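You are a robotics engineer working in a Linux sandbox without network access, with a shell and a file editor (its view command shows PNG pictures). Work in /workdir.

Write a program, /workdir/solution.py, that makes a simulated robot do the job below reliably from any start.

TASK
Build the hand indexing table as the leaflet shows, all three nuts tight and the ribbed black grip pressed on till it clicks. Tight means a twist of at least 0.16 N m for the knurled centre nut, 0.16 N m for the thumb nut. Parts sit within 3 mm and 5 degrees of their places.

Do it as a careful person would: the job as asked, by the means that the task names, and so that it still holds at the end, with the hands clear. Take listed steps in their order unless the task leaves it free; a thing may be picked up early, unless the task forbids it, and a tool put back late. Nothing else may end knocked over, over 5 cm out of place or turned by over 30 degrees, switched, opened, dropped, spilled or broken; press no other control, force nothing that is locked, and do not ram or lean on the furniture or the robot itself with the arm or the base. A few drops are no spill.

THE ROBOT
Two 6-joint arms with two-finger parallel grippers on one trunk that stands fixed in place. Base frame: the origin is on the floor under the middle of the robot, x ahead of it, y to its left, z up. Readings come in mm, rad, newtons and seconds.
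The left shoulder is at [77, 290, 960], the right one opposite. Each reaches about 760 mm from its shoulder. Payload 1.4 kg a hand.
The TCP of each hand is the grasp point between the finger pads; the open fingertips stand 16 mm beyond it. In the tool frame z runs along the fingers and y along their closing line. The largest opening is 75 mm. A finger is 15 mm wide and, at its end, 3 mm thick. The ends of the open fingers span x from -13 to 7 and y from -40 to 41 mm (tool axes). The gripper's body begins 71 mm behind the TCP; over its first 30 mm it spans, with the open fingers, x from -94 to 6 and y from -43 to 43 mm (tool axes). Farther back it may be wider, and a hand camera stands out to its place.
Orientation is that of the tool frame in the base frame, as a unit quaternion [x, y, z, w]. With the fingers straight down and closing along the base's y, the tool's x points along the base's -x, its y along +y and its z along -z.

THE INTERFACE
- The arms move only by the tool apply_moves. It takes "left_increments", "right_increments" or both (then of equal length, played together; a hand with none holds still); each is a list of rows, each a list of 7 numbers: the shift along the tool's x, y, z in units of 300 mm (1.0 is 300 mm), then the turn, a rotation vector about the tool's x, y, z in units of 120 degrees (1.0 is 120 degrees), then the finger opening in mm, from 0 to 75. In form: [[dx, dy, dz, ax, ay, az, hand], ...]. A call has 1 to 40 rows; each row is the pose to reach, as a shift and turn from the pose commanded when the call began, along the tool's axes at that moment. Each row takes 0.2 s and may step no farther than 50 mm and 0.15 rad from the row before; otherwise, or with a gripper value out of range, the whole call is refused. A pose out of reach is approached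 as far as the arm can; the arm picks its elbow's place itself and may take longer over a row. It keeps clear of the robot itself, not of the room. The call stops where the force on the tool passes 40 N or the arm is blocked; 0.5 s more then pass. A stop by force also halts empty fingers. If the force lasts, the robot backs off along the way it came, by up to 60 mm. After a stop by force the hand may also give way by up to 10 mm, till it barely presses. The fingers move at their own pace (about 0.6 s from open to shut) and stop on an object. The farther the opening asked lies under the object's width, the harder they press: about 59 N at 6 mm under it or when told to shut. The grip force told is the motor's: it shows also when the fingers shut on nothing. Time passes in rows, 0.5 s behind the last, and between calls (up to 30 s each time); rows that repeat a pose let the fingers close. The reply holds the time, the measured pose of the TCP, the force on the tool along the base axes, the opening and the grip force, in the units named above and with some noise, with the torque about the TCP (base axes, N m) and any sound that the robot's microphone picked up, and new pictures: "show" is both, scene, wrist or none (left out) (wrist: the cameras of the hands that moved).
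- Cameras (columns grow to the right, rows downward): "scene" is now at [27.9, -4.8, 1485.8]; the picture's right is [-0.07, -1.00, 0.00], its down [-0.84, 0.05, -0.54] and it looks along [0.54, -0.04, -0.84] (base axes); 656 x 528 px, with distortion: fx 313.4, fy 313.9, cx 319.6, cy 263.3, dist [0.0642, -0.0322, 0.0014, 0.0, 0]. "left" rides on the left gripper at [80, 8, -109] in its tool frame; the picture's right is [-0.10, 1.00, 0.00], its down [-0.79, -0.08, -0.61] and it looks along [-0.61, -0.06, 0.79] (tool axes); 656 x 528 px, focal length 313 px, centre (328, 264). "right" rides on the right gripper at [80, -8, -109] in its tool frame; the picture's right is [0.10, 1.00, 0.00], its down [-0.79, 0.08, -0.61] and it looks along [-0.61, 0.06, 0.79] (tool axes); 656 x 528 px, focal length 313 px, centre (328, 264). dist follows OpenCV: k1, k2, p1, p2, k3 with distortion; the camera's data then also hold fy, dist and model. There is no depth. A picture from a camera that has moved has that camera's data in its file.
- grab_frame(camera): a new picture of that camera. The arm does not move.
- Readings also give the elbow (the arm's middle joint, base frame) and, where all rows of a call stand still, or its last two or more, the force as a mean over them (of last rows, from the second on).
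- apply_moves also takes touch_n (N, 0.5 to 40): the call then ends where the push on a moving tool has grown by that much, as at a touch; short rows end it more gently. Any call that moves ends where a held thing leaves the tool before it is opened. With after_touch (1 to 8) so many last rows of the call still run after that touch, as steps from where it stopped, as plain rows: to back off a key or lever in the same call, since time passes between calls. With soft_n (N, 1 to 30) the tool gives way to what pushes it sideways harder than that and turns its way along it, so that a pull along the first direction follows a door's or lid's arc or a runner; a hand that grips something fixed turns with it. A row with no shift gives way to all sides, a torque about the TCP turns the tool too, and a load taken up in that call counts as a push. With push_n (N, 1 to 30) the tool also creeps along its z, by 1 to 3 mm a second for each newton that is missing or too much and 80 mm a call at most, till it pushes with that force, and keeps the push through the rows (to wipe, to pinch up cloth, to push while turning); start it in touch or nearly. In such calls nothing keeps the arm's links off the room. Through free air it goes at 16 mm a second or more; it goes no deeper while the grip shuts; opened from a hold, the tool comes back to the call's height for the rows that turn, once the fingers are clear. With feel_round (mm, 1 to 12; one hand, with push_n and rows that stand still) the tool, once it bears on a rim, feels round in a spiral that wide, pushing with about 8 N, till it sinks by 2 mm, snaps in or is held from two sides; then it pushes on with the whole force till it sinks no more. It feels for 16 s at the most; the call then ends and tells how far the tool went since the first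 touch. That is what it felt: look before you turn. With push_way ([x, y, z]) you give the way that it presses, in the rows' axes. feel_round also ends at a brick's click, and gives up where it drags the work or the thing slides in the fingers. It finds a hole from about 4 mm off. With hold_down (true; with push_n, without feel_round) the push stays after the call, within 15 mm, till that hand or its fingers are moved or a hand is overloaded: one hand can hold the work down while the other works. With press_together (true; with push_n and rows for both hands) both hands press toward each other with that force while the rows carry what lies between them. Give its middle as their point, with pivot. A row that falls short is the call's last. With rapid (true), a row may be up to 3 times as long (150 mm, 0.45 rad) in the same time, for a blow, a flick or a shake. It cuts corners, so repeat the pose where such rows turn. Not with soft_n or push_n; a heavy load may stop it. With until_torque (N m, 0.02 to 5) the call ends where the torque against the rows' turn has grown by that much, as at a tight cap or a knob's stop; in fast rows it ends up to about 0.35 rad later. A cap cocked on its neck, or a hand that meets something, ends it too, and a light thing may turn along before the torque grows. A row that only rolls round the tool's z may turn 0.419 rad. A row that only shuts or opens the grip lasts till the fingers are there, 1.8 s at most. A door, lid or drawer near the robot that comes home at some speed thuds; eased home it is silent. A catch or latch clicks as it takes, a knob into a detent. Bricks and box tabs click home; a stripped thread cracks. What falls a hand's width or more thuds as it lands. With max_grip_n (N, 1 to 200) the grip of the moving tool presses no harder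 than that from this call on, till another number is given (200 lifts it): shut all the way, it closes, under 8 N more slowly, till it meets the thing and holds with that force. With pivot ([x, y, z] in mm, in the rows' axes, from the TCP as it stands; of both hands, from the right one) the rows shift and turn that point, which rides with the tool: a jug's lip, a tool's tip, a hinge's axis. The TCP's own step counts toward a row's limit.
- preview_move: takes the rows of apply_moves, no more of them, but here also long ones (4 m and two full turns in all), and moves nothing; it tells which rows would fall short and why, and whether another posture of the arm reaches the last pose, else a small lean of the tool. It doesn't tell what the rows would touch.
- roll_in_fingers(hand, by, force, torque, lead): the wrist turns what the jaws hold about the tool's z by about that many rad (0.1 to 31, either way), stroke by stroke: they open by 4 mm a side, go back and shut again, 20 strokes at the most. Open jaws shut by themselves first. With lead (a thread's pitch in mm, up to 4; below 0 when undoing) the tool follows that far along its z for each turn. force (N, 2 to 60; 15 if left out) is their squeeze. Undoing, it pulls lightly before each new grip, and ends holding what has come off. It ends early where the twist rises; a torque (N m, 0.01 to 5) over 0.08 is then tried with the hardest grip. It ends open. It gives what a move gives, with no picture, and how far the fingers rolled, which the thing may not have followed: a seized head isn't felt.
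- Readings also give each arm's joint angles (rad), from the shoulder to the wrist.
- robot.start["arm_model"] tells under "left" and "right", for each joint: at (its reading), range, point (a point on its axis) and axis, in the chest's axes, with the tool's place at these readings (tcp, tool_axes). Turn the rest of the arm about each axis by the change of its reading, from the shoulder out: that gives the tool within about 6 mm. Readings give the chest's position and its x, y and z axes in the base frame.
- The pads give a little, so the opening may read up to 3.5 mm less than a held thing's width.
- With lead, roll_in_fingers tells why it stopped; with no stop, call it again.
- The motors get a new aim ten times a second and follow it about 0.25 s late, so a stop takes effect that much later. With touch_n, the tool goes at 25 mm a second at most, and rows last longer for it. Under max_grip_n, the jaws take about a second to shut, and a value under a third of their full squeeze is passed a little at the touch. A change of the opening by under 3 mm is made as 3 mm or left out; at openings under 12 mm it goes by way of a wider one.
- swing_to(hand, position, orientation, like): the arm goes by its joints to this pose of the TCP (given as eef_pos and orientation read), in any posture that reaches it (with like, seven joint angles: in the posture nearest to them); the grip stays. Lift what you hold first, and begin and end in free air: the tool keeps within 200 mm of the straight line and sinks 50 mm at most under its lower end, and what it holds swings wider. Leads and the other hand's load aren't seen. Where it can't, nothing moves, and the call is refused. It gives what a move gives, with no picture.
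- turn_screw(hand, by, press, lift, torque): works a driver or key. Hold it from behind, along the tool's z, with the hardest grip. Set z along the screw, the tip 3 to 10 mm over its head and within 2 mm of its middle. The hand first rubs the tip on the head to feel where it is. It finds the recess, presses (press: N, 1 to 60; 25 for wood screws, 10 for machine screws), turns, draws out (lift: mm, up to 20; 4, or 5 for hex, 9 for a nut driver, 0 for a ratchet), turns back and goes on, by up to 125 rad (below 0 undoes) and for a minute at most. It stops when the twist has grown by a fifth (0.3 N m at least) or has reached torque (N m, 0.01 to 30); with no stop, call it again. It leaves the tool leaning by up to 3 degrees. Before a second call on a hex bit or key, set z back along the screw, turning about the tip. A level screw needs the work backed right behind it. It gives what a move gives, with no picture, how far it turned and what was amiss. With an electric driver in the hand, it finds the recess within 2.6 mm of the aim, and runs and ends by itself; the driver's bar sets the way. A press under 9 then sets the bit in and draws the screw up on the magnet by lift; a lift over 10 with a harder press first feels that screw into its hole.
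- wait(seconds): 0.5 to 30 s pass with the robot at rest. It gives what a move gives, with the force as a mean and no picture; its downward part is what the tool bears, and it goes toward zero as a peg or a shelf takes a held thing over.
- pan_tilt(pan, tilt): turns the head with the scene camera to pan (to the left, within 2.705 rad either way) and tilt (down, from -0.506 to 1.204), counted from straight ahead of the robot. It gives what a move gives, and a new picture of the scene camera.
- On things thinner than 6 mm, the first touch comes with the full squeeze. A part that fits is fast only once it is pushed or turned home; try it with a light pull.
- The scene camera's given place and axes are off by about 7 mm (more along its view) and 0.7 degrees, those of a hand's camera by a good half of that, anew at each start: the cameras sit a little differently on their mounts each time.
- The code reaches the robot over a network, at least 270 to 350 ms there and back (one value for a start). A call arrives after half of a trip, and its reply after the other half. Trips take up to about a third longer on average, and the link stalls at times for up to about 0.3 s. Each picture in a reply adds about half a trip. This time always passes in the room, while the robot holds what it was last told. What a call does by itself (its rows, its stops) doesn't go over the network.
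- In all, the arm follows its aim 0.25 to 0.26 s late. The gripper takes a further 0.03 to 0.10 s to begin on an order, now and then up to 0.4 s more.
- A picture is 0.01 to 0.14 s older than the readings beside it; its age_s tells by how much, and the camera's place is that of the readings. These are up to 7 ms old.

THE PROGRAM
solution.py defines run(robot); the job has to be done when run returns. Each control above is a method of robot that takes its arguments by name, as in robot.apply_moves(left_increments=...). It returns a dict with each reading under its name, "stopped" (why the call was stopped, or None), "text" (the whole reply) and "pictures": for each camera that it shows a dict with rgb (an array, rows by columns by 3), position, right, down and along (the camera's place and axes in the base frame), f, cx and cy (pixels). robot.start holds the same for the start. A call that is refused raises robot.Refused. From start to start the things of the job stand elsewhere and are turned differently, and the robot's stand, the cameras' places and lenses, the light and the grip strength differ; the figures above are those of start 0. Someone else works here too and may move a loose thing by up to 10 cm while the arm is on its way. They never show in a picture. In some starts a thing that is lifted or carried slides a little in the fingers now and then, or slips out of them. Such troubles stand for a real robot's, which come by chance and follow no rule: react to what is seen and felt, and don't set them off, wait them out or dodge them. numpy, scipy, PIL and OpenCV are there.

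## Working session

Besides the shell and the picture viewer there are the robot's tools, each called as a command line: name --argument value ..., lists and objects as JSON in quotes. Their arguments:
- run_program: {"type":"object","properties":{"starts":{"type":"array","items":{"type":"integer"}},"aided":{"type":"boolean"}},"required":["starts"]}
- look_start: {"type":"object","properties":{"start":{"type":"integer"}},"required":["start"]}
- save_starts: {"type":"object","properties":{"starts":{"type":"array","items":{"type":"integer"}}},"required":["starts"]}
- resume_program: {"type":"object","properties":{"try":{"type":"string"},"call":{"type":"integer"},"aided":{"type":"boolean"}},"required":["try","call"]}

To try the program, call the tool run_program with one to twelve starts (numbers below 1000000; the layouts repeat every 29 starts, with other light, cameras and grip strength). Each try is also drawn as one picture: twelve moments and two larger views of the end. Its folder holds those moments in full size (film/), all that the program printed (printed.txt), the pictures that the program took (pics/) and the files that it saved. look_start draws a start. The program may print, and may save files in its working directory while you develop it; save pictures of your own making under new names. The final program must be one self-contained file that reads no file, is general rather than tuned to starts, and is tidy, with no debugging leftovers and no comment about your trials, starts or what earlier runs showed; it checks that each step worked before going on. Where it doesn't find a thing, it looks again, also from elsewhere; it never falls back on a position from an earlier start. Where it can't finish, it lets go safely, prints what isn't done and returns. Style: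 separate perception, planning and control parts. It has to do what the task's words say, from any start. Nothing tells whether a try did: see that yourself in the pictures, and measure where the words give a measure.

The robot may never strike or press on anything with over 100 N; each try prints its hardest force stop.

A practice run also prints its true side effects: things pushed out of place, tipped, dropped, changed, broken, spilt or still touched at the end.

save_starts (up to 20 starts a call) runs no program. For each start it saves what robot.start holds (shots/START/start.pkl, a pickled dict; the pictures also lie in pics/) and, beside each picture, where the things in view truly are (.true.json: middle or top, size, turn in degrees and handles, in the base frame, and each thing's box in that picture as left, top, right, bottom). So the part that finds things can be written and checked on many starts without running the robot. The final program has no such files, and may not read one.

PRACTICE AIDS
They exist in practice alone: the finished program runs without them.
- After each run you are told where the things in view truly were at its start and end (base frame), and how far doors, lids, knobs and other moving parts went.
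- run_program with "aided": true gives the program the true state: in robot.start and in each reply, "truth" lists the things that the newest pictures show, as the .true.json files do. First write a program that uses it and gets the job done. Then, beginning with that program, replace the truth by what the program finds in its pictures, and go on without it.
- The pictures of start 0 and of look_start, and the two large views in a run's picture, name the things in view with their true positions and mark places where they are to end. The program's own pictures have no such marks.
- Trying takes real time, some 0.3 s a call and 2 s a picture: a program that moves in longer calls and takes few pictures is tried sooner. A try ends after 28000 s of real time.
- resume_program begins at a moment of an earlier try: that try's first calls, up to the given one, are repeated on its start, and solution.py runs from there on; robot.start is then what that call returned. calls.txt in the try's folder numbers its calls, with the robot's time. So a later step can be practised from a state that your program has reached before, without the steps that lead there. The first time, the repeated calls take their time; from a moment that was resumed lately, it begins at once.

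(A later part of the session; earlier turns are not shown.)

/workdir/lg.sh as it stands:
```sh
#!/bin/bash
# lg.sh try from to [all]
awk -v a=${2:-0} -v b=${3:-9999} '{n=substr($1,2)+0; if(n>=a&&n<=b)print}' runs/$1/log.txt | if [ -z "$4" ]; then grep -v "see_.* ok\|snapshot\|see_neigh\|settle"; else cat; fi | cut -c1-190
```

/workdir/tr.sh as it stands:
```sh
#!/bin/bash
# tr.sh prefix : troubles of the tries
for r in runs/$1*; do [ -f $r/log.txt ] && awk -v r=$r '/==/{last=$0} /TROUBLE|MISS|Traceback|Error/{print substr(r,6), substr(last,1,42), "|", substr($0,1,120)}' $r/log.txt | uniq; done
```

```bash
cd /workdir && ./tr.sh 037 && echo && ./lg.sh 037_start131 150 200 all | tail -50
```

```text
037_start124 [147] == half shell right final lean 10 t  | [155] TROUBLE let go on purpose
037_start124 [481] == hand grip right final lean 8 t 14 | [489] TROUBLE let go on purpose
037_start124 [535] == face plate left final lean 20 t 1 | [543] TROUBLE let go on purpose
037_start124 [603] == centre nut right final lean 35 t  | [670] TROUBLE the fingers have come off it and are 0.0 mm apart
037_start125 [112] == half shell left final lean 10 t 2 | [121] TROUBLE let go on purpose
037_start125 [146] == half shell right final lean 15 t  | [154] TROUBLE let go on purpose
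037_start125 [249] == saddle clamp left final lean 5 t  | [256] TROUBLE let go on purpose
037_start125 [315] == thumb nut left final lean 0 t 820 | [375] TROUBLE the fingers have come off it and are 0.0 mm apart
037_start125 [394] == thumb nut right final lean 15 t 1 | [402] TROUBLE let go on purpose
037_start125 [414] == thumb nut right STAGE lean 16 t 1 | [420] TROUBLE the right arm stopped: stopped in row 4 (right hand): the held thing left the tool; the commanded pose is 
037_start125 [414] == thumb nut right STAGE lean 16 t 1 | [430] TROUBLE it isn't where it was
037_start125 [414] == thumb nut right STAGE lean 16 t 1 | [438] TROUBLE it isn't where it was
037_start125 [414] == thumb nut right STAGE lean 16 t 1 | [448] TROUBLE it isn't where it was
037_start125 [414] == thumb nut right STAGE lean 16 t 1 | [458] TROUBLE it isn't where it was
037_start125 [414] == thumb nut right STAGE lean 16 t 1 | [468] TROUBLE it isn't where it was
037_start125 [476] == thumb nut right STAGE lean 20 t 1 | [482] TROUBLE the fingers closed to 13.8 mm instead of 24.581249352098233
037_start125 [638] == hand grip right final lean 8 t 19 | [646] TROUBLE let go on purpose
037_start125 [764] == centre nut right final lean 40 t  | [773] TROUBLE let go on purpose
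037_start126 [140] == worm shaft right final lean 18 t  | [148] TROUBLE let go on purpose
037_start126 [372] == hand grip right final lean 8 t 10 | [379] TROUBLE let go on purpose
037_start126 [444] == centre nut left final lean 30 t 1 | [451] TROUBLE let go on purpose
037_start127 [68] == thrust bearing left final lean 25  | [76] TROUBLE let go on purpose
037_start127 [220] == worm shaft left final lean 53 t 5 | [228] TROUBLE let go on purpose
037_start127 [331] == thumb nut left final lean 5 t 872 | [338] TROUBLE let go on purpose
037_start127 [624] == centre nut left final lean 20 t 1 | [631] TROUBLE let go on purpose
037_start128 [44] == thrust bearing left final lean 20  | [53] TROUBLE it has slid too far in the fingers
037_start128 [94] == worm wheel left final lean 0 t 266 | [103] TROUBLE the left arm stopped: stopped in row 10 (left hand): the held thing left the tool; the commanded pose is n
037_start128 [178] == half shell left final lean 35 t 4 | [185] TROUBLE let go on purpose
037_start128 [247] == saddle clamp left final lean 20 t | [255] TROUBLE let go on purpose
037_start128 [295] == saddle clamp right DRAG lean 60 t | [305] TROUBLE the fingertips slide over it
037_start128 [425] == thumb nut left final lean 15 t 11 | [432] TROUBLE let go on purpose
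037_start128 [638] == centre nut left final lean 15 t 1 | [661] TROUBLE the left arm stopped: stopped in row 2 (left hand): the force on the tool passed its limit at 40 N (the re
037_start129 [217] == saddle clamp left final lean 25 t | [224] TROUBLE the left arm stopped: stopped in row 5 (left hand): the held thing left the tool; the commanded pose is no
037_start129 [422] == face plate left final lean 5 t 11 | [431] TROUBLE let go on purpose
037_start129 [465] == centre nut left final lean 25 t 1 | [474] TROUBLE let go on purpose
037_start129 [494] == centre nut left final lean 30 t 1 | [548] TROUBLE the fingers have come off it and are 0.0 mm apart
037_start130 [48] == thrust bearing left final lean 20  | [57] TROUBLE let go on purpose
037_start130 [387] == worm's cradle right DRAG lean 5 t | [389] TROUBLE it doesn't lie as it did a moment ago
037_start130 [405] == hand grip right final lean 8 t 11 | [414] TROUBLE let go on purpose
037_start131 [44] == thrust bearing left final lean 25  | [51] TROUBLE let go on purpose
037_start131 [170] == worm shaft left final lean 30 t 4 | [179] TROUBLE the left hand is held off its way
037_start131 [170] == worm shaft left final lean 30 t 4 | [181] TROUBLE there is no place to lay it down
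037_start131 [170] == worm shaft left final lean 30 t 4 | [182] TROUBLE there is no place to lay it down
037_start131 [170] == worm shaft left final lean 30 t 4 | [183] TROUBLE there is no place to lay it down
037_start131 [170] == worm shaft left final lean 30 t 4 | [184] TROUBLE there is no place to lay it down
037_start131 [170] == worm shaft left final lean 30 t 4 | [185] TROUBLE there is no place to lay it down
037_start131 [170] == worm shaft left final lean 30 t 4 | [186] TROUBLE there is no place to lay it down
037_start131 [170] == worm shaft left final lean 30 t 4 | [187] TROUBLE there is no place to lay it down
037_start131 [170] == worm shaft left final lean 30 t 4 | [188] TROUBLE there is no place to lay it down
037_start131 [170] == worm shaft left final lean 30 t 4 | [189] TROUBLE there is no place to lay it down
037_start132 [73] == worm wheel left final lean 20 t 18 | [81] TROUBLE let go on purpose
037_start132 [187] == worm shaft right final lean 18 t  | [196] TROUBLE let go on purpose
037_start132 [434] == hand grip right final lean 8 t 11 | [442] TROUBLE let go on purpose
037_start132 [515] == centre nut left final lean 15 t 1 | [524] TROUBLE let go on purpose
037_start133 [370] == hand grip right final lean 8 t 98 | [377] TROUBLE let go on purpose
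037_start133 [370] == hand grip right final lean 8 t 98 | [404] TROUBLE it isn't where it was
037_start133 [412] == hand grip left final lean 22 t 11 | [414] TROUBLE it doesn't lie as it did a moment ago
037_start133 [418] == hand grip left final lean 19 t 11 | [424] TROUBLE the fingers closed to 0.0 mm instead of 21.25
037_start133 [434] == hand grip left final lean 24 t 12 | [440] TROUBLE the fingers closed to 0.0 mm instead of 21.25
037_start133 [434] == hand grip left final lean 24 t 12 | [544] TROUBLE there is no way to take it
037_start134 [151] == half shell right final lean 10 t  | [160] TROUBLE let go on purpose
037_start134 [249] == half shell right STAGE lean 46 t  | [255] TROUBLE the fingers closed to 25.3 mm instead of 22.499999999999996
037_start134 [470] == thumb nut right final lean 25 t 1 | [529] TROUBLE the fingers have come off it and are 0.0 mm apart
037_start134 [546] == hand grip right final lean 8 t 16 | [553] TROUBLE let go on purpose
037_start134 [546] == hand grip right final lean 8 t 16 | [641] TROUBLE the hand grip isn't to be found
037_start134 [546] == hand grip right final lean 8 t 16 | [738] TROUBLE it isn't where it was
037_start134 [546] == hand grip right final lean 8 t 16 | [822] TROUBLE the hand grip isn't to be found
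037_start134 [546] == hand grip right final lean 8 t 16 | [914] TROUBLE it isn't where it was
037_start134 [546] == hand grip right final lean 8 t 16 | [1004] TROUBLE the hand grip isn't to be found
037_start134 [546] == hand grip right final lean 8 t 16 | [1102] TROUBLE it isn't where it was
037_start134 [546] == hand grip right final lean 8 t 16 | [1185] TROUBLE the hand grip isn't to be found
037_start134 [546] == hand grip right final lean 8 t 16 | [1278] TROUBLE it isn't where it was
037_start134 [546] == hand grip right final lean 8 t 16 | [1374] TROUBLE the hand grip isn't to be found
037_start135 [142] == half shell right final lean 10 t  | [150] TROUBLE let go on purpose
037_start135 [220] == worm shaft right final lean 30 t  | [230] TROUBLE it has slid too far in the fingers
037_start135 [220] == worm shaft right final lean 30 t  | [231] TROUBLE there is no place to lay it down
037_start135 [220] == worm shaft right final lean 30 t  | [232] TROUBLE there is no place to lay it down
037_start135 [220] == worm shaft right final lean 30 t  | [233] TROUBLE there is no place to lay it down
037_start135 [220] == worm shaft right final lean 30 t  | [234] TROUBLE there is no place to lay it down
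037_start135 [220] == worm shaft right final lean 30 t  | [235] TROUBLE there is no place to lay it down
037_start135 [220] == worm shaft right final lean 30 t  | [236] TROUBLE there is no place to lay it down
037_start135 [220] == worm shaft right final lean 30 t  | [237] TROUBLE there is no place to lay it down
037_start135 [220] == worm shaft right final lean 30 t  | [238] TROUBLE there is no place to lay it down
037_start135 [220] == worm shaft right final lean 30 t  | [239] TROUBLE there is no place to lay it down

[150] see_load right half shell ok sup [0.64 0.64] n 192 d [-0.3   0.04 -0.3  -0.55 -0.08 -0.79] cam moved [0. 0. 0.] 0.1s
[151]   travel right 2 off 2.0
[152] see_base right base ok sup [0.52] n 1225 d [ 1.37 -0.79  0.06 -0.   -0.02 -0.04] cam moved [-1.24  0.64 -0.01] 0.3s
[152] see_load right half shell ok sup [0.64 0.64] n 192 d [ 0.41  0.02 -1.8   0.05  0.69  0.12] cam moved [0. 0. 0.] 0.1s
[153]   settle r err [ 0.9 -0.  -0. ] extra weight 0.16 w 22.1
[154] see_base right base ok sup [0.52] n 976 d [-0.24  0.5   0.15  0.01  0.03  0.02] cam moved [ 0.15 -0.42 -0.2 ] 0.3s
[154] see_load right half shell ok sup [0.58 0.59] n 188 d [ 0.27  0.15 -0.17  0.82  0.07  1.37] cam moved [0. 0. 0.] 0.1s
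[155]   settle r err [ 0.2 -1.9 -0.4] extra weight 0.53 w 22.1
[156] see_base right base ok sup [0.52] n 963 d [ 0.38 -0.32  0.05 -0.02 -0.01 -0.05] cam moved [-0.31  0.18 -0.04] 0.3s
[156] see_load right half shell ok sup [0.58 0.58] n 185 d [-0.58  0.06  0.22  0.04  0.19  0.41] cam moved [0. 0. 0.] 0.1s
[158] see_base right base ok sup [0.51] n 933 d [-1.55  1.48 -0.46 -0.07 -0.01  0.09] cam moved [ 1.4  -1.29  0.39] 0.3s
[158] see_load right half shell ok sup [0.56 0.58] n 155 d [ 2.64  0.05 -1.13 -0.38 -0.59 -0.9 ] cam moved [0. 0. 0.] 0.1s
[158]    feed 0 depth 12.8 aside [-1.8 -0.3  0. ] f 0.50 off 13.8
[160] see_base right base ok sup [0.51] n 953 d [-0.39 -0.03  0.28 -0.02  0.02  0.1 ] cam moved [ 0.25  0.19 -0.27] 0.3s
[160] see_load right half shell ok sup [0.53 0.53] n 154 d [-1.01  0.06 -1.57  0.17  0.72  0.12] cam moved [0. 0. 0.] 0.1s
[160]    feed 1 depth 12.4 aside [0.6 0.3 0. ] f 0.50 off 12.0
[163] see_base right base ok sup [0.54] n 986 d [ 0.06  0.17 -0.14  0.01 -0.02  0.02] cam moved [-0.03 -0.11  0.16] 0.3s
[163] see_load right half shell ok sup [0.65 0.68] n 87 d [ 2.3   0.38 -1.1  -0.35 -0.03  0.15] cam moved [0. 0. 0.] 0.1s
[163]    feed 0 depth -0.1 aside [-0.5 -0.4  0. ] f 0.53 off 0.2
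[167] see_base right base ok sup [0.61] n 1206 d [ 0.07  0.38  0.57  0.02 -0.02  0.07] cam moved [-0.08 -0.15 -0.41] 0.3s
[167] see_seated right half shell ok sup [0.53 0.52 0.51 0.28 0.6 ] n 118 d [ 4.48  0.27 -3.09  1.1  -0.76  0.44] cam moved [0. 0. 0.] 0.7s
[167]    seat half shell 0.06481519025504023
[167] snapshot half shell
[168]   travel right 1 off 1.6
[169]   travel left 1 off 4.4
[170] see_part left worm shaft+ ok sup [0.62 0.36] n 511 d [-1.83  0.24  0.71 -0.06 -0.09 -0.42] cam moved [ 0.06  0.04 -0.29] 0.5s
[170] see_part left hand grip+ ok sup [0.64 0.64] n 549 d [-2.38 -0.69 -1.02 -0.8   0.12 -0.07] cam moved [ 0.28 -0.09  0.49] 0.3s
[170] == worm shaft left final lean 30 t 431.1
[171]   settle l err [ 2.5 -0.3  3.4] extra weight 0.54 w 30.2
[172] see_part left worm shaft+ ok sup [0.64 0.08] n 484 d [ 1.71  0.92  0.85  0.06 -0.16  0.21] cam moved [-0.12  0.02 -0.4 ] 0.4s
[176]    gripped 11.0 55.8 room 6.0
[178] see_load left worm shaft ok sup [0.19 0.29 0.21 0.22 0.24 0.24 0.41 0.43 0.2  0.21 0.16 0.09 0.25 0.09 0.1 ] n 149 d [-0.39  0.51 -2.73 -2.89  0.43  0.17] cam moved [0. 0. 0.] 0.7s
[179]   travel left 2 off 43.0
[179] TROUBLE the left hand is held off its way
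[181] TROUBLE there is no place to lay it down
[182] TROUBLE there is no place to lay it down
[183] TROUBLE there is no place to lay it down
[184] TROUBLE there is no place to lay it down
[185] TROUBLE there is no place to lay it down
[186] TROUBLE there is no place to lay it down
[187] TROUBLE there is no place to lay it down
[188] TROUBLE there is no place to lay it down
[189] TROUBLE there is no place to lay it down
```

```bash
cd /workdir && ./lg.sh 037_start135 205 260 all | tail -50; cat src/g_planning.py
```

```text
[205] see_base right base ok sup [0.48] n 1211 d [-0.58  0.27  0.14 -0.06 -0.1   0.03] cam moved [ 0.78 -0.32  0.12] 0.3s
[205] see_load right half shell ok sup [0.46 0.46] n 195 d [-1.12 -0.18 -0.85 -0.09  0.71  0.22] cam moved [0. 0. 0.] 0.1s
[206]   settle r err [0.4 0.2 0.7] extra weight -0.05 w 22.3
[207] see_base right base ok sup [0.5] n 1087 d [-0.05 -0.07 -0.1  -0.07 -0.02  0.  ] cam moved [ 0.08 -0.05  0.15] 0.3s
[207] see_load right half shell ok sup [0.48 0.48] n 190 d [-0.3   0.34  0.25  0.17 -0.11  0.47] cam moved [0. 0. 0.] 0.1s
[209] see_base right base ok sup [0.5] n 1031 d [ 0.46 -0.99 -0.71 -0.05  0.   -0.09] cam moved [-0.4   0.68  0.58] 0.3s
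[209] see_load right half shell ok sup [0.48 0.48] n 169 d [-0.64 -0.12  0.48 -0.34  0.55  0.13] cam moved [0. 0. 0.] 0.1s
[209]    feed 0 depth 13.0 aside [0.7 0.3 0. ] f 0.50 off 12.4
[211] see_base right base ok sup [0.49] n 1060 d [ 0.68 -0.53  0.29 -0.1  -0.01 -0.12] cam moved [-0.64  0.15 -0.19] 0.3s
[211] see_load right half shell ok sup [0.47 0.47] n 169 d [-0.39 -0.06  0.26 -0.24  0.16  0.01] cam moved [0. 0. 0.] 0.1s
[211]    feed 1 depth 13.3 aside [0.8 0.2 0. ] f 0.50 off 12.6
[214] see_base right base ok sup [0.45] n 1107 d [-0.41  0.19 -0.63 -0.02  0.04 -0.05] cam moved [ 0.34 -0.28  0.49] 0.3s
[214] see_load right half shell ok sup [0.48 0.49] n 132 d [ 0.44 -0.2  -0.24 -0.43  0.03  0.16] cam moved [0. 0. 0.] 0.1s
[214]    feed 0 depth 0.1 aside [-0.1  0.4  0. ] f 0.73 off 0.1
[218] see_base right base ok sup [0.5] n 1352 d [-1.    1.08  0.77 -0.07 -0.06  0.1 ] cam moved [ 1.02 -0.95 -0.46] 0.2s
[218] see_seated right half shell ok sup [0.48 0.47 0.47 0.32 0.51] n 134 d [ 2.47  0.08 -2.41  0.8  -1.37 -0.48] cam moved [0. 0. 0.] 0.5s
[218]    seat half shell 0.06334171891256635
[218] snapshot half shell
[219]   travel right 3 off 2.1
[220] see_part right worm shaft+ ok sup [0.55 0.55] n 668 d [ 1.71 -1.12  1.12  0.09 -0.17 -0.23] cam moved [ 0.02  0.13 -0.28] 0.4s
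[220] == worm shaft right final lean 30 t 556.1
[221]   settle r err [ 0.3 -2.1 -0.3] extra weight -0.13 w 30.2
[222] see_part right worm shaft+ ok sup [0.6 0.6] n 585 d [-0.46  1.57  0.38 -0.06 -0.22  0.18] cam moved [ 0.1  -0.05 -0.08] 0.4s
[226]    gripped 11.1 56.7 room 6.0
[228] see_load right worm shaft ok sup [0.26 0.27 0.19 0.14 0.24 0.26 0.31 0.29 0.26 0.25 0.25 0.21 0.23 0.14 0.13] n 292 d [-0.92 -2.07  2.37 -1.37 -0.47 -0.71] cam moved [0. 0. 0.] 0.9s
[229]   travel right 2 off 8.6
[230] see_base right base ok sup [0.5] n 980 d [-0.96  0.83  0.63  0.14 -0.04 -0.07] cam moved [ 1.07 -0.3  -0.56] 0.3s
[230] see_load right worm shaft ok sup [0.17 0.21 0.33 0.37 0.34 0.19 0.14 0.15 0.17 0.17 0.2  0.18 0.18 0.15 0.11] n 262 d [-1.55  0.67  2.11  2.53  0.92  2.17] cam moved [0. 0. 0.] 0.8s
[230]    AMEND False
[230] TROUBLE it has slid too far in the fingers
[231] TROUBLE there is no place to lay it down
[232] TROUBLE there is no place to lay it down
[233] TROUBLE there is no place to lay it down
[234] TROUBLE there is no place to lay it down
[235] TROUBLE there is no place to lay it down
[236] TROUBLE there is no place to lay it down
[237] TROUBLE there is no place to lay it down
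[238] TROUBLE there is no place to lay it down
[239] TROUBLE there is no place to lay it down


# ======================================================================================
# Planning: grasps that work at both ends, places to set things down, and free paths
# ======================================================================================

# A stance is a tool pose, the free way out of it, the fingers' opening there and the room they have.
Stance = namedtuple("Stance", "T back opening room", defaults=[0])
Transfer = namedtuple("Transfer", "cost part arm pick grasp place goal final", defaults=[False])  # final: to a seat
Drag = namedtuple("Drag", "cost part arm pick by leaving")
SLACK = 0.035
JOINT_LEVERS = np.array([550, 550, 420, 260, 200, 110])  # mm that the hand may move for a rad of each joint
LIFTS = (0, 35, 70, 120, 180)
AMPLE = 6  # mm of room round the fingers
HANDY = np.array([380, 0])  # the place on the bench that both arms reach best
LEEWAY = 38  # mm that a thing which is no part of the table may be shifted
TIP_TURNS = np.array([leaning(lean) @ rot(X * side * DEG) @ rot(Z * roll * DEG)
                      for lean in range(-20, 66, 5) for side in (-25, 0, 25) for roll in range(-105, 106, 15)])


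def top_of(shape, T, point):
    """The highest place of a body that the fingertips meet when they come down over a point."""
    above, back = np.r_[point[:2], BENCH + 200], inv(T)
    rays = np.array([0 * X, X, -X, Y, -Y]) * 6.5 - 190 * Z
    depth = shape.cast(carry(back, above), rays @ back[:3, :3].T)[0].min()
    return above - 190 * min(depth, 1.05) * Z


def screwed(poses, degrees):
    """For every 15 of so many degrees, the poses after that much of a clockwise turn."""
    angles = np.arange(15, degrees + 1, 15) * DEG
    return poses @ spin(Z, -angles)[:, None] if degrees else np.zeros((0, *poses.shape))


class Planner:
    """Plans for one arm among given bodies."""

    def __init__(self, arm, bodies):
        self.arm, self.model = arm, arm.model
        self.bodies = list(bodies) + [(PLATFORM, self.model.frame(self.model.x))]

    def clearance(self, T, opening, load=None, also=(), enough=15.0, skim=False):
        """The least gap round the hand; load is a body in the tool's frame that rides along. To skim is to mind the
        bench only where it would be touched."""
        pieces = [(finger_shape(round(opening)), T, 0), (WRIST, T, 6)] + ([(load[0], T @ load[1], 0)] if load else [])
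        least = enough
        for shape, place, margin in pieces:
            height = carry(place, shape.corners)[:, 2].min() - BENCH - margin
            least = least if skim and height > 1.5 else min(least, height)
            for other, where in self.bodies + list(also):
                if least > 0:
                    least = min(least, gap(shape, place, other, where, least + margin) - margin)
        return least

    def strain(self, T):
        """A cost for tool poses that grows near the joints' limits, infinite beyond them."""
        q = self.model.joints(T)
        slack = self.model.chain.slack(q)
        cost = 0.04 / np.maximum(slack, 0.01) + 0.05 * q[..., 5] ** 2 + 0.3 * (q[..., 4] - np.pi / 2) ** 2
        return np.where(slack > SLACK, cost, np.inf)

    def ranked(self, *stages):
        """The indices and costs of the moves whose tool poses are in reach at all stages."""
        cost = np.max([self.strain(tools) for tools in stages], axis=0)
        return [(k, cost[k]) for k in np.argsort(cost) if np.isfinite(cost[k])]

    def detour(self, tools):
        """A cost for the tool poses other than that which the hand already hovers for."""
        if self.arm.over is None:
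            return np.ones(len(tools))
        offsets = inv(self.arm.over) @ tools
        near = (np.linalg.norm(offsets[:, :3, 3], axis=1) < 15) & (np.trace(offsets, axis1=1, axis2=2) > 3.92)
        return 1.0 - near

    def stance(self, T, openings, margin, body=None):
        """The roomiest way for the hand in and out at a pose round a body; None where it hasn't the margin. With
        each opening goes the room that is enough for it."""
        also, best = [body] if body else [], Stance(T, None, None, margin)
        for opening, enough in openings:
            there = self.clearance(T, opening, enough=enough, skim=True) if enough > best.room else margin
            if there <= best.room or self.clearance(T, opening, also=also, enough=1) < min(margin, 0.5):
                continue
            for back in (-T[:3, 2], unit(Z - T[:3, 2]), Z):
                room = there if there > best.room and np.isfinite(self.strain(shifted(T, 70 * back))) else margin
                for distance in (8, 18, 32, 50, 70):
                    if room > best.room:
                        room = self.clearance(shifted(T, distance * back), opening, None, also, room + 1, True)
                        room = min(room, there)
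                best = Stance(T, back, opening, room) if room > best.room else best
        return best if best.opening is not None else None

    def pick_stance(self, kind, place, grasp, T):
        openings = [(min(75, grasp.width + extra), enough) for extra, enough in ((20, AMPLE), (14, 5.5), (10, 4.5))]
        stance = self.stance(T, openings, 2.0, (kind.shape, place))
        if stance and all(self.clearance(shifted(T, Z * d), grasp.width, enough=3) > 2 for d in (12, 25)):
            return stance
        return None

    def can_take(self, part, room=0):
        """Whether there is any grasp for a part as it lies that leaves the fingers some room."""
        grasps, same = part.holds()
        for grasp in sorted(grasps, key=lambda grasp: grasp.cost):
            tools = part.T @ same @ grasp.T
            for k, _ in self.ranked(tools, shifted(tools, 25 * Z)):
                stance = self.pick_stance(part.kind, part.T, grasp, tools[k])
                if stance and stance.room > room:
                    return True
        return False

    def place_stance(self, kind, goal, grasp, travel, turned=()):
        """The stance for leaving a part at goal, coming along -travel; turned are tool poses that follow."""
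        T = goal @ grasp.T
        stance = self.stance(T, [(grasp.width + 8, 1.6), (grasp.width + 5.5, 1.3)], 1.0, (kind.shape, goal))
        if (stance and all(self.clearance(shifted(T, travel * s), grasp.width, enough=2) > 1 for s in (0.3, 0.65, 1))
                and all(self.clearance(P, grasp.width + 8, enough=3) > 2 for P in turned)):
            return stance
        return None

    def transfer(self, part, place, goals, travel, turn=0.0, best=None):
        """The cheapest way to take a part at place to one of the goals, entering along -travel and then turning it
        clockwise; best is the plan to beat."""
        kind, (grasps, same), turned, options = part.kind, part.holds(), screwed(goals, turn), []
        for g, grasp in enumerate(grasps):
            own, tools = grasp.cost + part.mishaps[self.arm.side] + part.mishaps[grasp], place @ same @ grasp.T
            detours = self.detour(tools)
            for k, pick_cost in self.ranked(tools, shifted(tools, 25 * Z)) if not best or own < best.cost else ():
                hold = same[k] @ grasp.T
                for n, cost in self.ranked(goals @ hold, shifted(goals @ hold, travel), *turned[2::3] @ hold):
                    options.append((own + pick_cost + detours[k] + cost, g, k, n))
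        picks, places = {}, {}
        for cost, g, k, n in sorted(options):
            if best and cost >= best.cost:
                break
            grasp, hold = grasps[g], same[k] @ grasps[g].T
            key = (g, (goals[n] @ hold + 0.01).round(1).tobytes())
            if picks.get((g, k), True) and key not in places:
                places[key] = self.place_stance(kind, goals[n] @ same[k], grasp, travel, turned[:, n] @ hold)
            if places.get(key) and (g, k) not in picks:
                picks[g, k] = self.pick_stance(kind, place, grasp, place @ hold)
            if places.get(key) and picks[g, k]:
                cost += 0.7 * (AMPLE - picks[g, k].room)
                if not best or cost < best.cost:
                    best = Transfer(cost, part, self.arm, picks[g, k], grasp, places[key], goals[n])
        return best

    def tip(self, part, place, spot, best=None):
        """The cheapest way to take an overturned part at place and set it on a spot, tipped by a right angle."""
        for grasp, tipped in part.rest.tippings:
            tools, goals = place @ part.rest.same @ grasp.T, pose(spot * [1, 1, 0]) @ turns(Z, 10) @ tipped
            detours, own = self.detour(tools), part.mishaps[self.arm.side] + part.mishaps[grasp]
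            picks = sorted((cost + detours[k], k) for k, cost in self.ranked(tools, shifted(tools, 25 * Z)))
            picks = ((cost, self.pick_stance(part.kind, place, grasp, tools[k])) for cost, k in picks)
            ends = ((cost, self.place_stance(part.kind, goals[n], grasp, 30 * Z), goals[n])
                    for n, cost in self.ranked(goals @ grasp.T, shifted(goals @ grasp.T, 30 * Z)))
            pick = next((pick for pick in picks if pick[1] and pick[1].room > 3), None)
            end = pick and next((end for end in ends if end[1]), None)
            if end and (not best or own + pick[0] + end[0] < best.cost):
                best = Transfer(own + pick[0] + end[0], part, self.arm, pick[1], grasp, *end[1:])
        return best

    def drag(self, part, point, moves, best=None):
        """The cheapest way to draw a part by one of some (cost, shift) moves, with the shut fingertips on a point."""
        turns = rot(Z * self.azimuth(point)) @ TIP_TURNS
        tips = np.c_[-np.tanh(6 * turns[:, 2, :2]) * [6.25, 2.8], np.full(len(turns), 15.5)]
        tools = np.array([pose(point - R @ tip, R) for R, tip in zip(turns, tips)])
        own = 2 * (np.arccos(np.clip(-turns[:, 2, 2], -1, 1)) / 0.7) ** 2 + self.detour(tools)
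        options = [(move_cost + own[k] + cost, k, m) for m, (move_cost, by) in enumerate(moves)
                   for k, cost in self.ranked(tools, shifted(tools, by), shifted(tools, 20 * Z))]
        stances = {}
        for cost, k, m in sorted(options):
            if best and cost >= best.cost:
                break
            if k not in stances:
                clear = self.clearance(shifted(tools[k], 2 * Z), 0, also=[(part.shape, part.T)], enough=1) > 0
                stances[k] = clear and self.stance(tools[k], [(0, 8)], 3.0)
            stance, by = stances[k], moves[m][1]
            if stance and all(self.clearance(shifted(stance.T, share * by), 0, enough=9, skim=True) > stance.room - 1
                              for share in (1, 0.5, 0.25, 0.75)):
                cost += 0.6 * (8 - stance.room)
                leaving = self.stance(shifted(stance.T, by + 8 * Z), [(0, 4)], 3.0)
                if leaving and (not best or cost < best.cost):
                    best = Drag(cost, part, self.arm, stance, by, leaving)
        return best

    def free(self, postures, opening, load, margin):
        """Whether the hand keeps margin(tool pose) on the joints' straight ways through some postures."""
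        for q_from, q_to in zip(postures, postures[1:]):
            count = 2 + int(np.abs(q_to - q_from) @ JOINT_LEVERS / 14)
            for T in self.model.tool(np.linspace(q_from, q_to, count)[1:]):
                least = margin(T)
                if self.clearance(T, opening, load, enough=max(least, 0) + 1) <= least:
                    return False
        return True

    def raised(self, q, height):
        """The joints with the hand lifted by about height, and drawn in where reach demands it."""
        T = self.model.tool(q)
        inward = unit((self.model.chain.points[0] - T[:3, 3]) * [1, 1, 0])
        for share in (0, 0.3, 0.6, 1):
            higher = self.model.joints(shifted(T, height * (Z + share * inward)))
            if self.model.chain.slack(higher) > 0:
                return higher
        return q - np.array([0, height / 450, 0, 0, 0, 0])

    def route(self, q_from, q_to, opening, load=None):
        """Joint waypoints of the lowest free way between two postures, or None. Away from its ends it keeps the more
        room the farther the load sticks out, since that may swing."""
        def margin(T):
            return min(wanted, *(room + growth * np.linalg.norm((T - end)[:2, 3]) for end, room in zip(ends, rooms)))

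        wanted = max(12, 0.25 * np.linalg.norm(carry(load[1], load[0].corners), axis=1).max()) if load else 12
        ends = self.model.tool(np.array([q_from, q_to]))
        rooms = [self.clearance(T, opening, load, enough=wanted + 2) - 2 for T in ends]
        for growth in (0.2, 0):
            for first, second in sorted(((a, b) for a in LIFTS for b in LIFTS), key=sum):
                postures = [self.raised(q, lift) for q, lift in ((q_from, first), (q_to, second)) if lift]
                if self.free([q_from, *postures, q_to], opening, load, margin):
                    return [*postures, q_to]
            wanted = 8
        return None

    def lead_in(self, T, opening, load):
        """A tool pose a little off T from which a load has a free straight way to it."""
        def room(by):
            return min(self.clearance(shifted(T, share * by), opening, load, enough=3) for share in (0.33, 0.66, 1))

        for length in (25, 16, 8):
            ways = length * np.array([Z, unit(Z - T[:3, 2]), -T[:3, 2]])
            best = max((by for by in ways if np.isfinite(self.strain(shifted(T, by)))), key=room, default=None)
            if best is not None and room(best) > 0.5:
                return shifted(T, best)
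        return shifted(T, 3 * Z)

    def azimuth(self, point):
        outward = point - self.model.chain.points[0]
        return np.arctan2(outward[1], outward[0])

    def outlook(self, target, distance, yaw, lean):
        """The tool pose whose camera looks at a point; yaw and lean count from the arm's own plane."""
        R = rot(Z * self.azimuth(target)) @ leaning(lean) @ rot(-Z * yaw * DEG)
        return pose(target - R @ (self.model.mount()[:3, 3] + distance * unit(np.array([-0.3, 0, 0.95]))), R)

    def stroke(self, T, centre, opening):
        """The tool poses of a long free clockwise turn about the vertical through centre, and where T is in it."""
        tools = spin(Z, np.arange(24, -25, -1) * 7.5 * DEG, centre) @ T
        strain = np.r_[np.maximum(self.strain(tools), self.strain(shifted(tools, 10 * Z))), np.inf]
        ends = [24, 24]
        while ends[1] - ends[0] < 26 and np.isfinite(strain[24]):
            side = int(strain[ends[1] + 1] < strain[ends[0] - 1])
            k = ends[side] + 2 * side - 1
            if not np.isfinite(strain[k]):
                break
            if self.clearance(tools[k], opening) < 1:
                strain[k] = np.inf
            else:
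                ends[side] = k
        return tools[ends[0]:ends[1] + 1], 24 - ends[0]


class Strategist:
    """Chooses which of some arms does a thing and how, by a detour where there is no direct way."""

    def __init__(self, world, arms):
        self.world, self.arms = world, arms

    def planners(self, part=None):
        return [Planner(arm, self.world.bodies(part)) for arm in self.arms]

    def transfer(self, part, place, goals, travel, turn=0.0, best=None):
        for planner in self.planners(part):
            best = planner.transfer(part, place, goals, travel, turn, best)
        return best

    def seats(self, part):
        """The poses in which a part may be fitted, the way back from them, and the degrees that it is then turned."""
        kind = part.kind
        goals = np.vstack([seat @ kind.alike for seat in self.world.open_seats(part)])
        return goals, -kind.way * (kind.entry + 5), 90 * bool(kind.squeeze)

    def to_seat(self, part, place, best=None):
        return self.transfer(part, place, *self.seats(part), best)

    def amend(self, plan):
        """The plan with a goal and a stance that suit how the part now sits in the fingers, or None."""
        planner, load = Planner(plan.arm, self.world.bodies(plan.part)), plan.arm.load
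        (goals, travel, turn), grasp = self.seats(plan.part), Grasp(inv(load.T), plan.grasp.width, 0)
        tools, turned = goals @ grasp.T, screwed(goals, turn) @ grasp.T
        for n, _ in planner.ranked(tools, shifted(tools, travel), *turned[2::3]):
            stance = planner.place_stance(plan.part.kind, goals[n], grasp, travel, turned[:, n])
            if stance:
                return plan._replace(place=stance, goal=goals[n])
        return None

    def spots(self, part):
        """Free places on the bench for a part, the handiest first."""
        places = self.world.base[:3, 3] + np.mgrid[-230:61:20, -300:301:20, 0:1].reshape(3, -1).T
        room = np.min([shape.distance(carry(inv(T), places + 8 * Z))
                       for shape, T in self.world.bodies(part) + self.world.needed(STEPS)], axis=0)
        room = np.minimum(room, places[:, 0] - self.world.base[0, 3] + APRON)
        room -= np.linalg.norm(part.kind.shape.corners - part.kind.shape.middle, axis=1).max()
        cost = np.linalg.norm(places[:, :2] - HANDY, axis=1) / 120 - np.minimum(room, 50) / 15
        cost[(room < 15) | (places[:, 0] < 290)] = np.inf
        while np.isfinite(cost.min()):
            place = places[cost.argmin()]
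            yield place
            cost[np.linalg.norm(places - place, axis=1) < 70] = np.inf

    def to_upright(self, part, place):
        """A way to tip an overturned part at a place towards its usual rest."""
        best = None
        for spot in islice(self.spots(part), 3):
            for planner in self.planners(part) if best is None else ():
                best = planner.tip(part, place, spot, best)
        return best

    def set_aside(self, part):
        """A way to bring a part to a place from which it can be set upright, or be fitted when its turn comes."""
        if not any(planner.can_take(part) for planner in self.planners(part)):
            return None
        onward = self.to_upright if part.overturned else Strategist(self.world.foreseen(part.kind), self.arms).to_seat
        for spot in islice(self.spots(part), 4):
            stops = [flat(*spot[:2], 0, yaw) @ part.rest.T for yaw in np.arange(0, part.rest.yaws[1] + 0.1, 0.52)]
            suits = np.array([bool(onward(part, stop)) for stop in stops])
            surely = suits & np.roll(suits, 1) & np.roll(suits, -1)
            for chosen in (surely, suits & ~surely):
                goals = [stop @ part.holds()[1] for stop in compress(stops, chosen)]
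                plan = goals and self.transfer(part, part.T, np.vstack(goals), 30 * Z)
                if plan:
                    return plan
        return None

    def slides(self, part):
        """The (cost, shift) of the straight ways along which a part can slide without tipping or meeting a thing."""
        def gaps(T, bodies):
            return np.array([gap(part.shape, T, *body, 45) for body in bodies])

        def awkwardness(T):
            tight = gaps(T, needed).min()
            return (np.linalg.norm(T[:2, 3] - HANDY) / 120 + 3 * np.exp(-gaps(T, bodies) / 15).sum()
                    + 3 * np.exp(-tight / 15) + 6 * (tight < AMPLE))

        bodies, needed, moves = self.world.bodies(part), self.world.needed(STEPS), []
        turn = rot(Z * heading(part.T @ inv(part.rest.T)))
        size = np.ptp(carry(part.rest.T, part.shape.corners), axis=0)
        height = top_of(part.shape, level(part.T, part.rest.T), part.middle)[2] - BENCH
        longest = 110 if part.kind.seats and not part.in_holder else LEEWAY - part.dragged
        least, now = np.minimum(gaps(part.T, bodies) - 0.5, 5), awkwardness(part.T)
        for way in turns(Z, 15)[:, :3, 0]:
            if np.all(0.5 * height * np.abs(way[:2]) <= size[:2] / 2 - 2.9):
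                for length in (length for length in (6, 13, 24, 36, 48, 62, 76, 92, 108) if length <= longest):
                    T = shifted(part.T, length * turn @ way)
                    if (gaps(T, bodies) < least).any():
                        break
                    moves.append((awkwardness(T) - now + length / 200, length * turn @ way))
        return [move for move in moves if move[0] < 0 and np.linalg.norm(move[1]) > 12]

    def drag(self, part):
        """A way to draw a part to a handier place, by its middle or, if it is long, by its leading end."""
        moves, best, size = self.slides(part), None, part.shape.size
        end = 0.27 * size.max() * part.T[:3, size.argmax()]
        for offset in (0 * end, end, -end) if size.max() > 2 * np.median(size) else (0 * end,):
            leading = [(cost + offset.any(), by) for cost, by in moves if by @ offset >= 0]
            for planner in self.planners(part):
                best = planner.drag(part, top_of(part.shape, part.T, part.middle + offset), leading, best)
        return best

    def relocate(self, part):
        plan = self.set_aside(part) if part.kind.seats else None
        return plan if plan and plan.pick.room > 3.5 else self.drag(part) or plan

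    def detours(self, parts):
        """Plans, or None, that set one of some parts upright, bring it elsewhere, or clear the bench round it."""
        for part in parts:
            if not part.overturned or part.rest.tippings:
                yield (part.overturned and self.to_upright(part, part.T)) or self.relocate(part)
        gaps = {other: min(gap(part.shape, part.T, other.shape, other.T, 45) for part in parts)
                for other in self.world.parts if other.loose and other not in parts}
        yield from (self.relocate(other) for other in sorted(gaps, key=gaps.get) if gaps[other] < 45)

    def fetch(self, parts):
        """The best way to bring one of some like parts to a seat, or else to a place from which that can be done."""
        best = None
        for part in parts:
            best = best if part.overturned else self.to_seat(part, part.T, best)
        if best is None:
            return next(filter(None, self.detours(parts)), None)
        awkward = not best.part.in_holder and (best.pick.room < 3 or best.part.mishaps.total() >= 2)
        return (awkward and self.drag(best.part)) or best._replace(final=True)

    def in_the_way(self, kind):
        """The loose things that lie where the parts of a kind have to pass."""
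        return [part for part in self.world.parts if part.loose and part.kind is not kind
                and any(gap(part.shape, part.T, *body) < 4 for body in self.world.needed([kind]))]

    def hemmed_in(self, part):
        """Whether the steps before a part's own will make it hard to take."""
        earlier = self.world.needed(STEPS[:STEPS.index(part.kind)])
        if part.in_holder or not any(gap(part.shape, part.T, *body, 150) < 150 for body in earlier):
            return False
        later = Strategist(self.world.foreseen(part.kind), self.arms)
        return not any(planner.can_take(part, 4.4) for planner in later.planners(part))

    def laying(self, arm):
        """A stance in which an arm can lay its load on the bench."""
        part, hold = arm.load.part, inv(arm.load.first)
        planner = Planner(arm, self.world.bodies(part))
        for spot in self.spots(part):
            tools = pose(spot * [1, 1, 0]) @ turns(Z, 15) @ set_down(part.kind.shape, arm.load.lay) @ hold
            for n, _ in planner.ranked(tools, shifted(tools, 30 * Z)):
                stance = planner.stance(tools[n], [(min(75, arm.load.width + 12), 4)], 1.0)
                if stance:
                    return stance
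        return None

    def screwing(self, part):
        """The arm, the grasp's width and the tool poses of the best stroke for a part on its stud."""
        best, centre = (-np.inf, None), part.seat[:3, 3]
        for planner in self.planners(part):
            for grasp in part.kind.grasps:
                T = flat(*(centre + 2 * Z), planner.azimuth(centre)) @ grasp.T
                if (27 - 3 * grasp.cost > best[0] and np.isfinite(planner.strain(shifted(T, 50 * Z)))
                        and planner.clearance(T, grasp.width + 10) > 1):
                    tools, _ = planner.stroke(T, centre, grasp.width + 10)
                    merit = len(tools) - 3 * grasp.cost - 2 * part.mishaps[planner.arm.side]
                    if len(tools) > 5 and merit > best[0]:
                        best = merit, (planner.arm, grasp.width, tools)
        return best[1]

    def viewpoints(self, target, yaw, distance):
        """Arms and free tool poses from which their cameras look at a point, the best first."""
        views = [(planner.strain(T) + (lean / 30) ** 2, planner, T) for planner in self.planners()
                 for lean in range(-10, 60, 10) for T in [planner.outlook(target, distance, yaw, lean)]]
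        return ((planner.arm, T) for cost, planner, T in sorted(views, key=lambda view: view[0])
                if np.isfinite(cost) and planner.clearance(T, 75) > 12)
```

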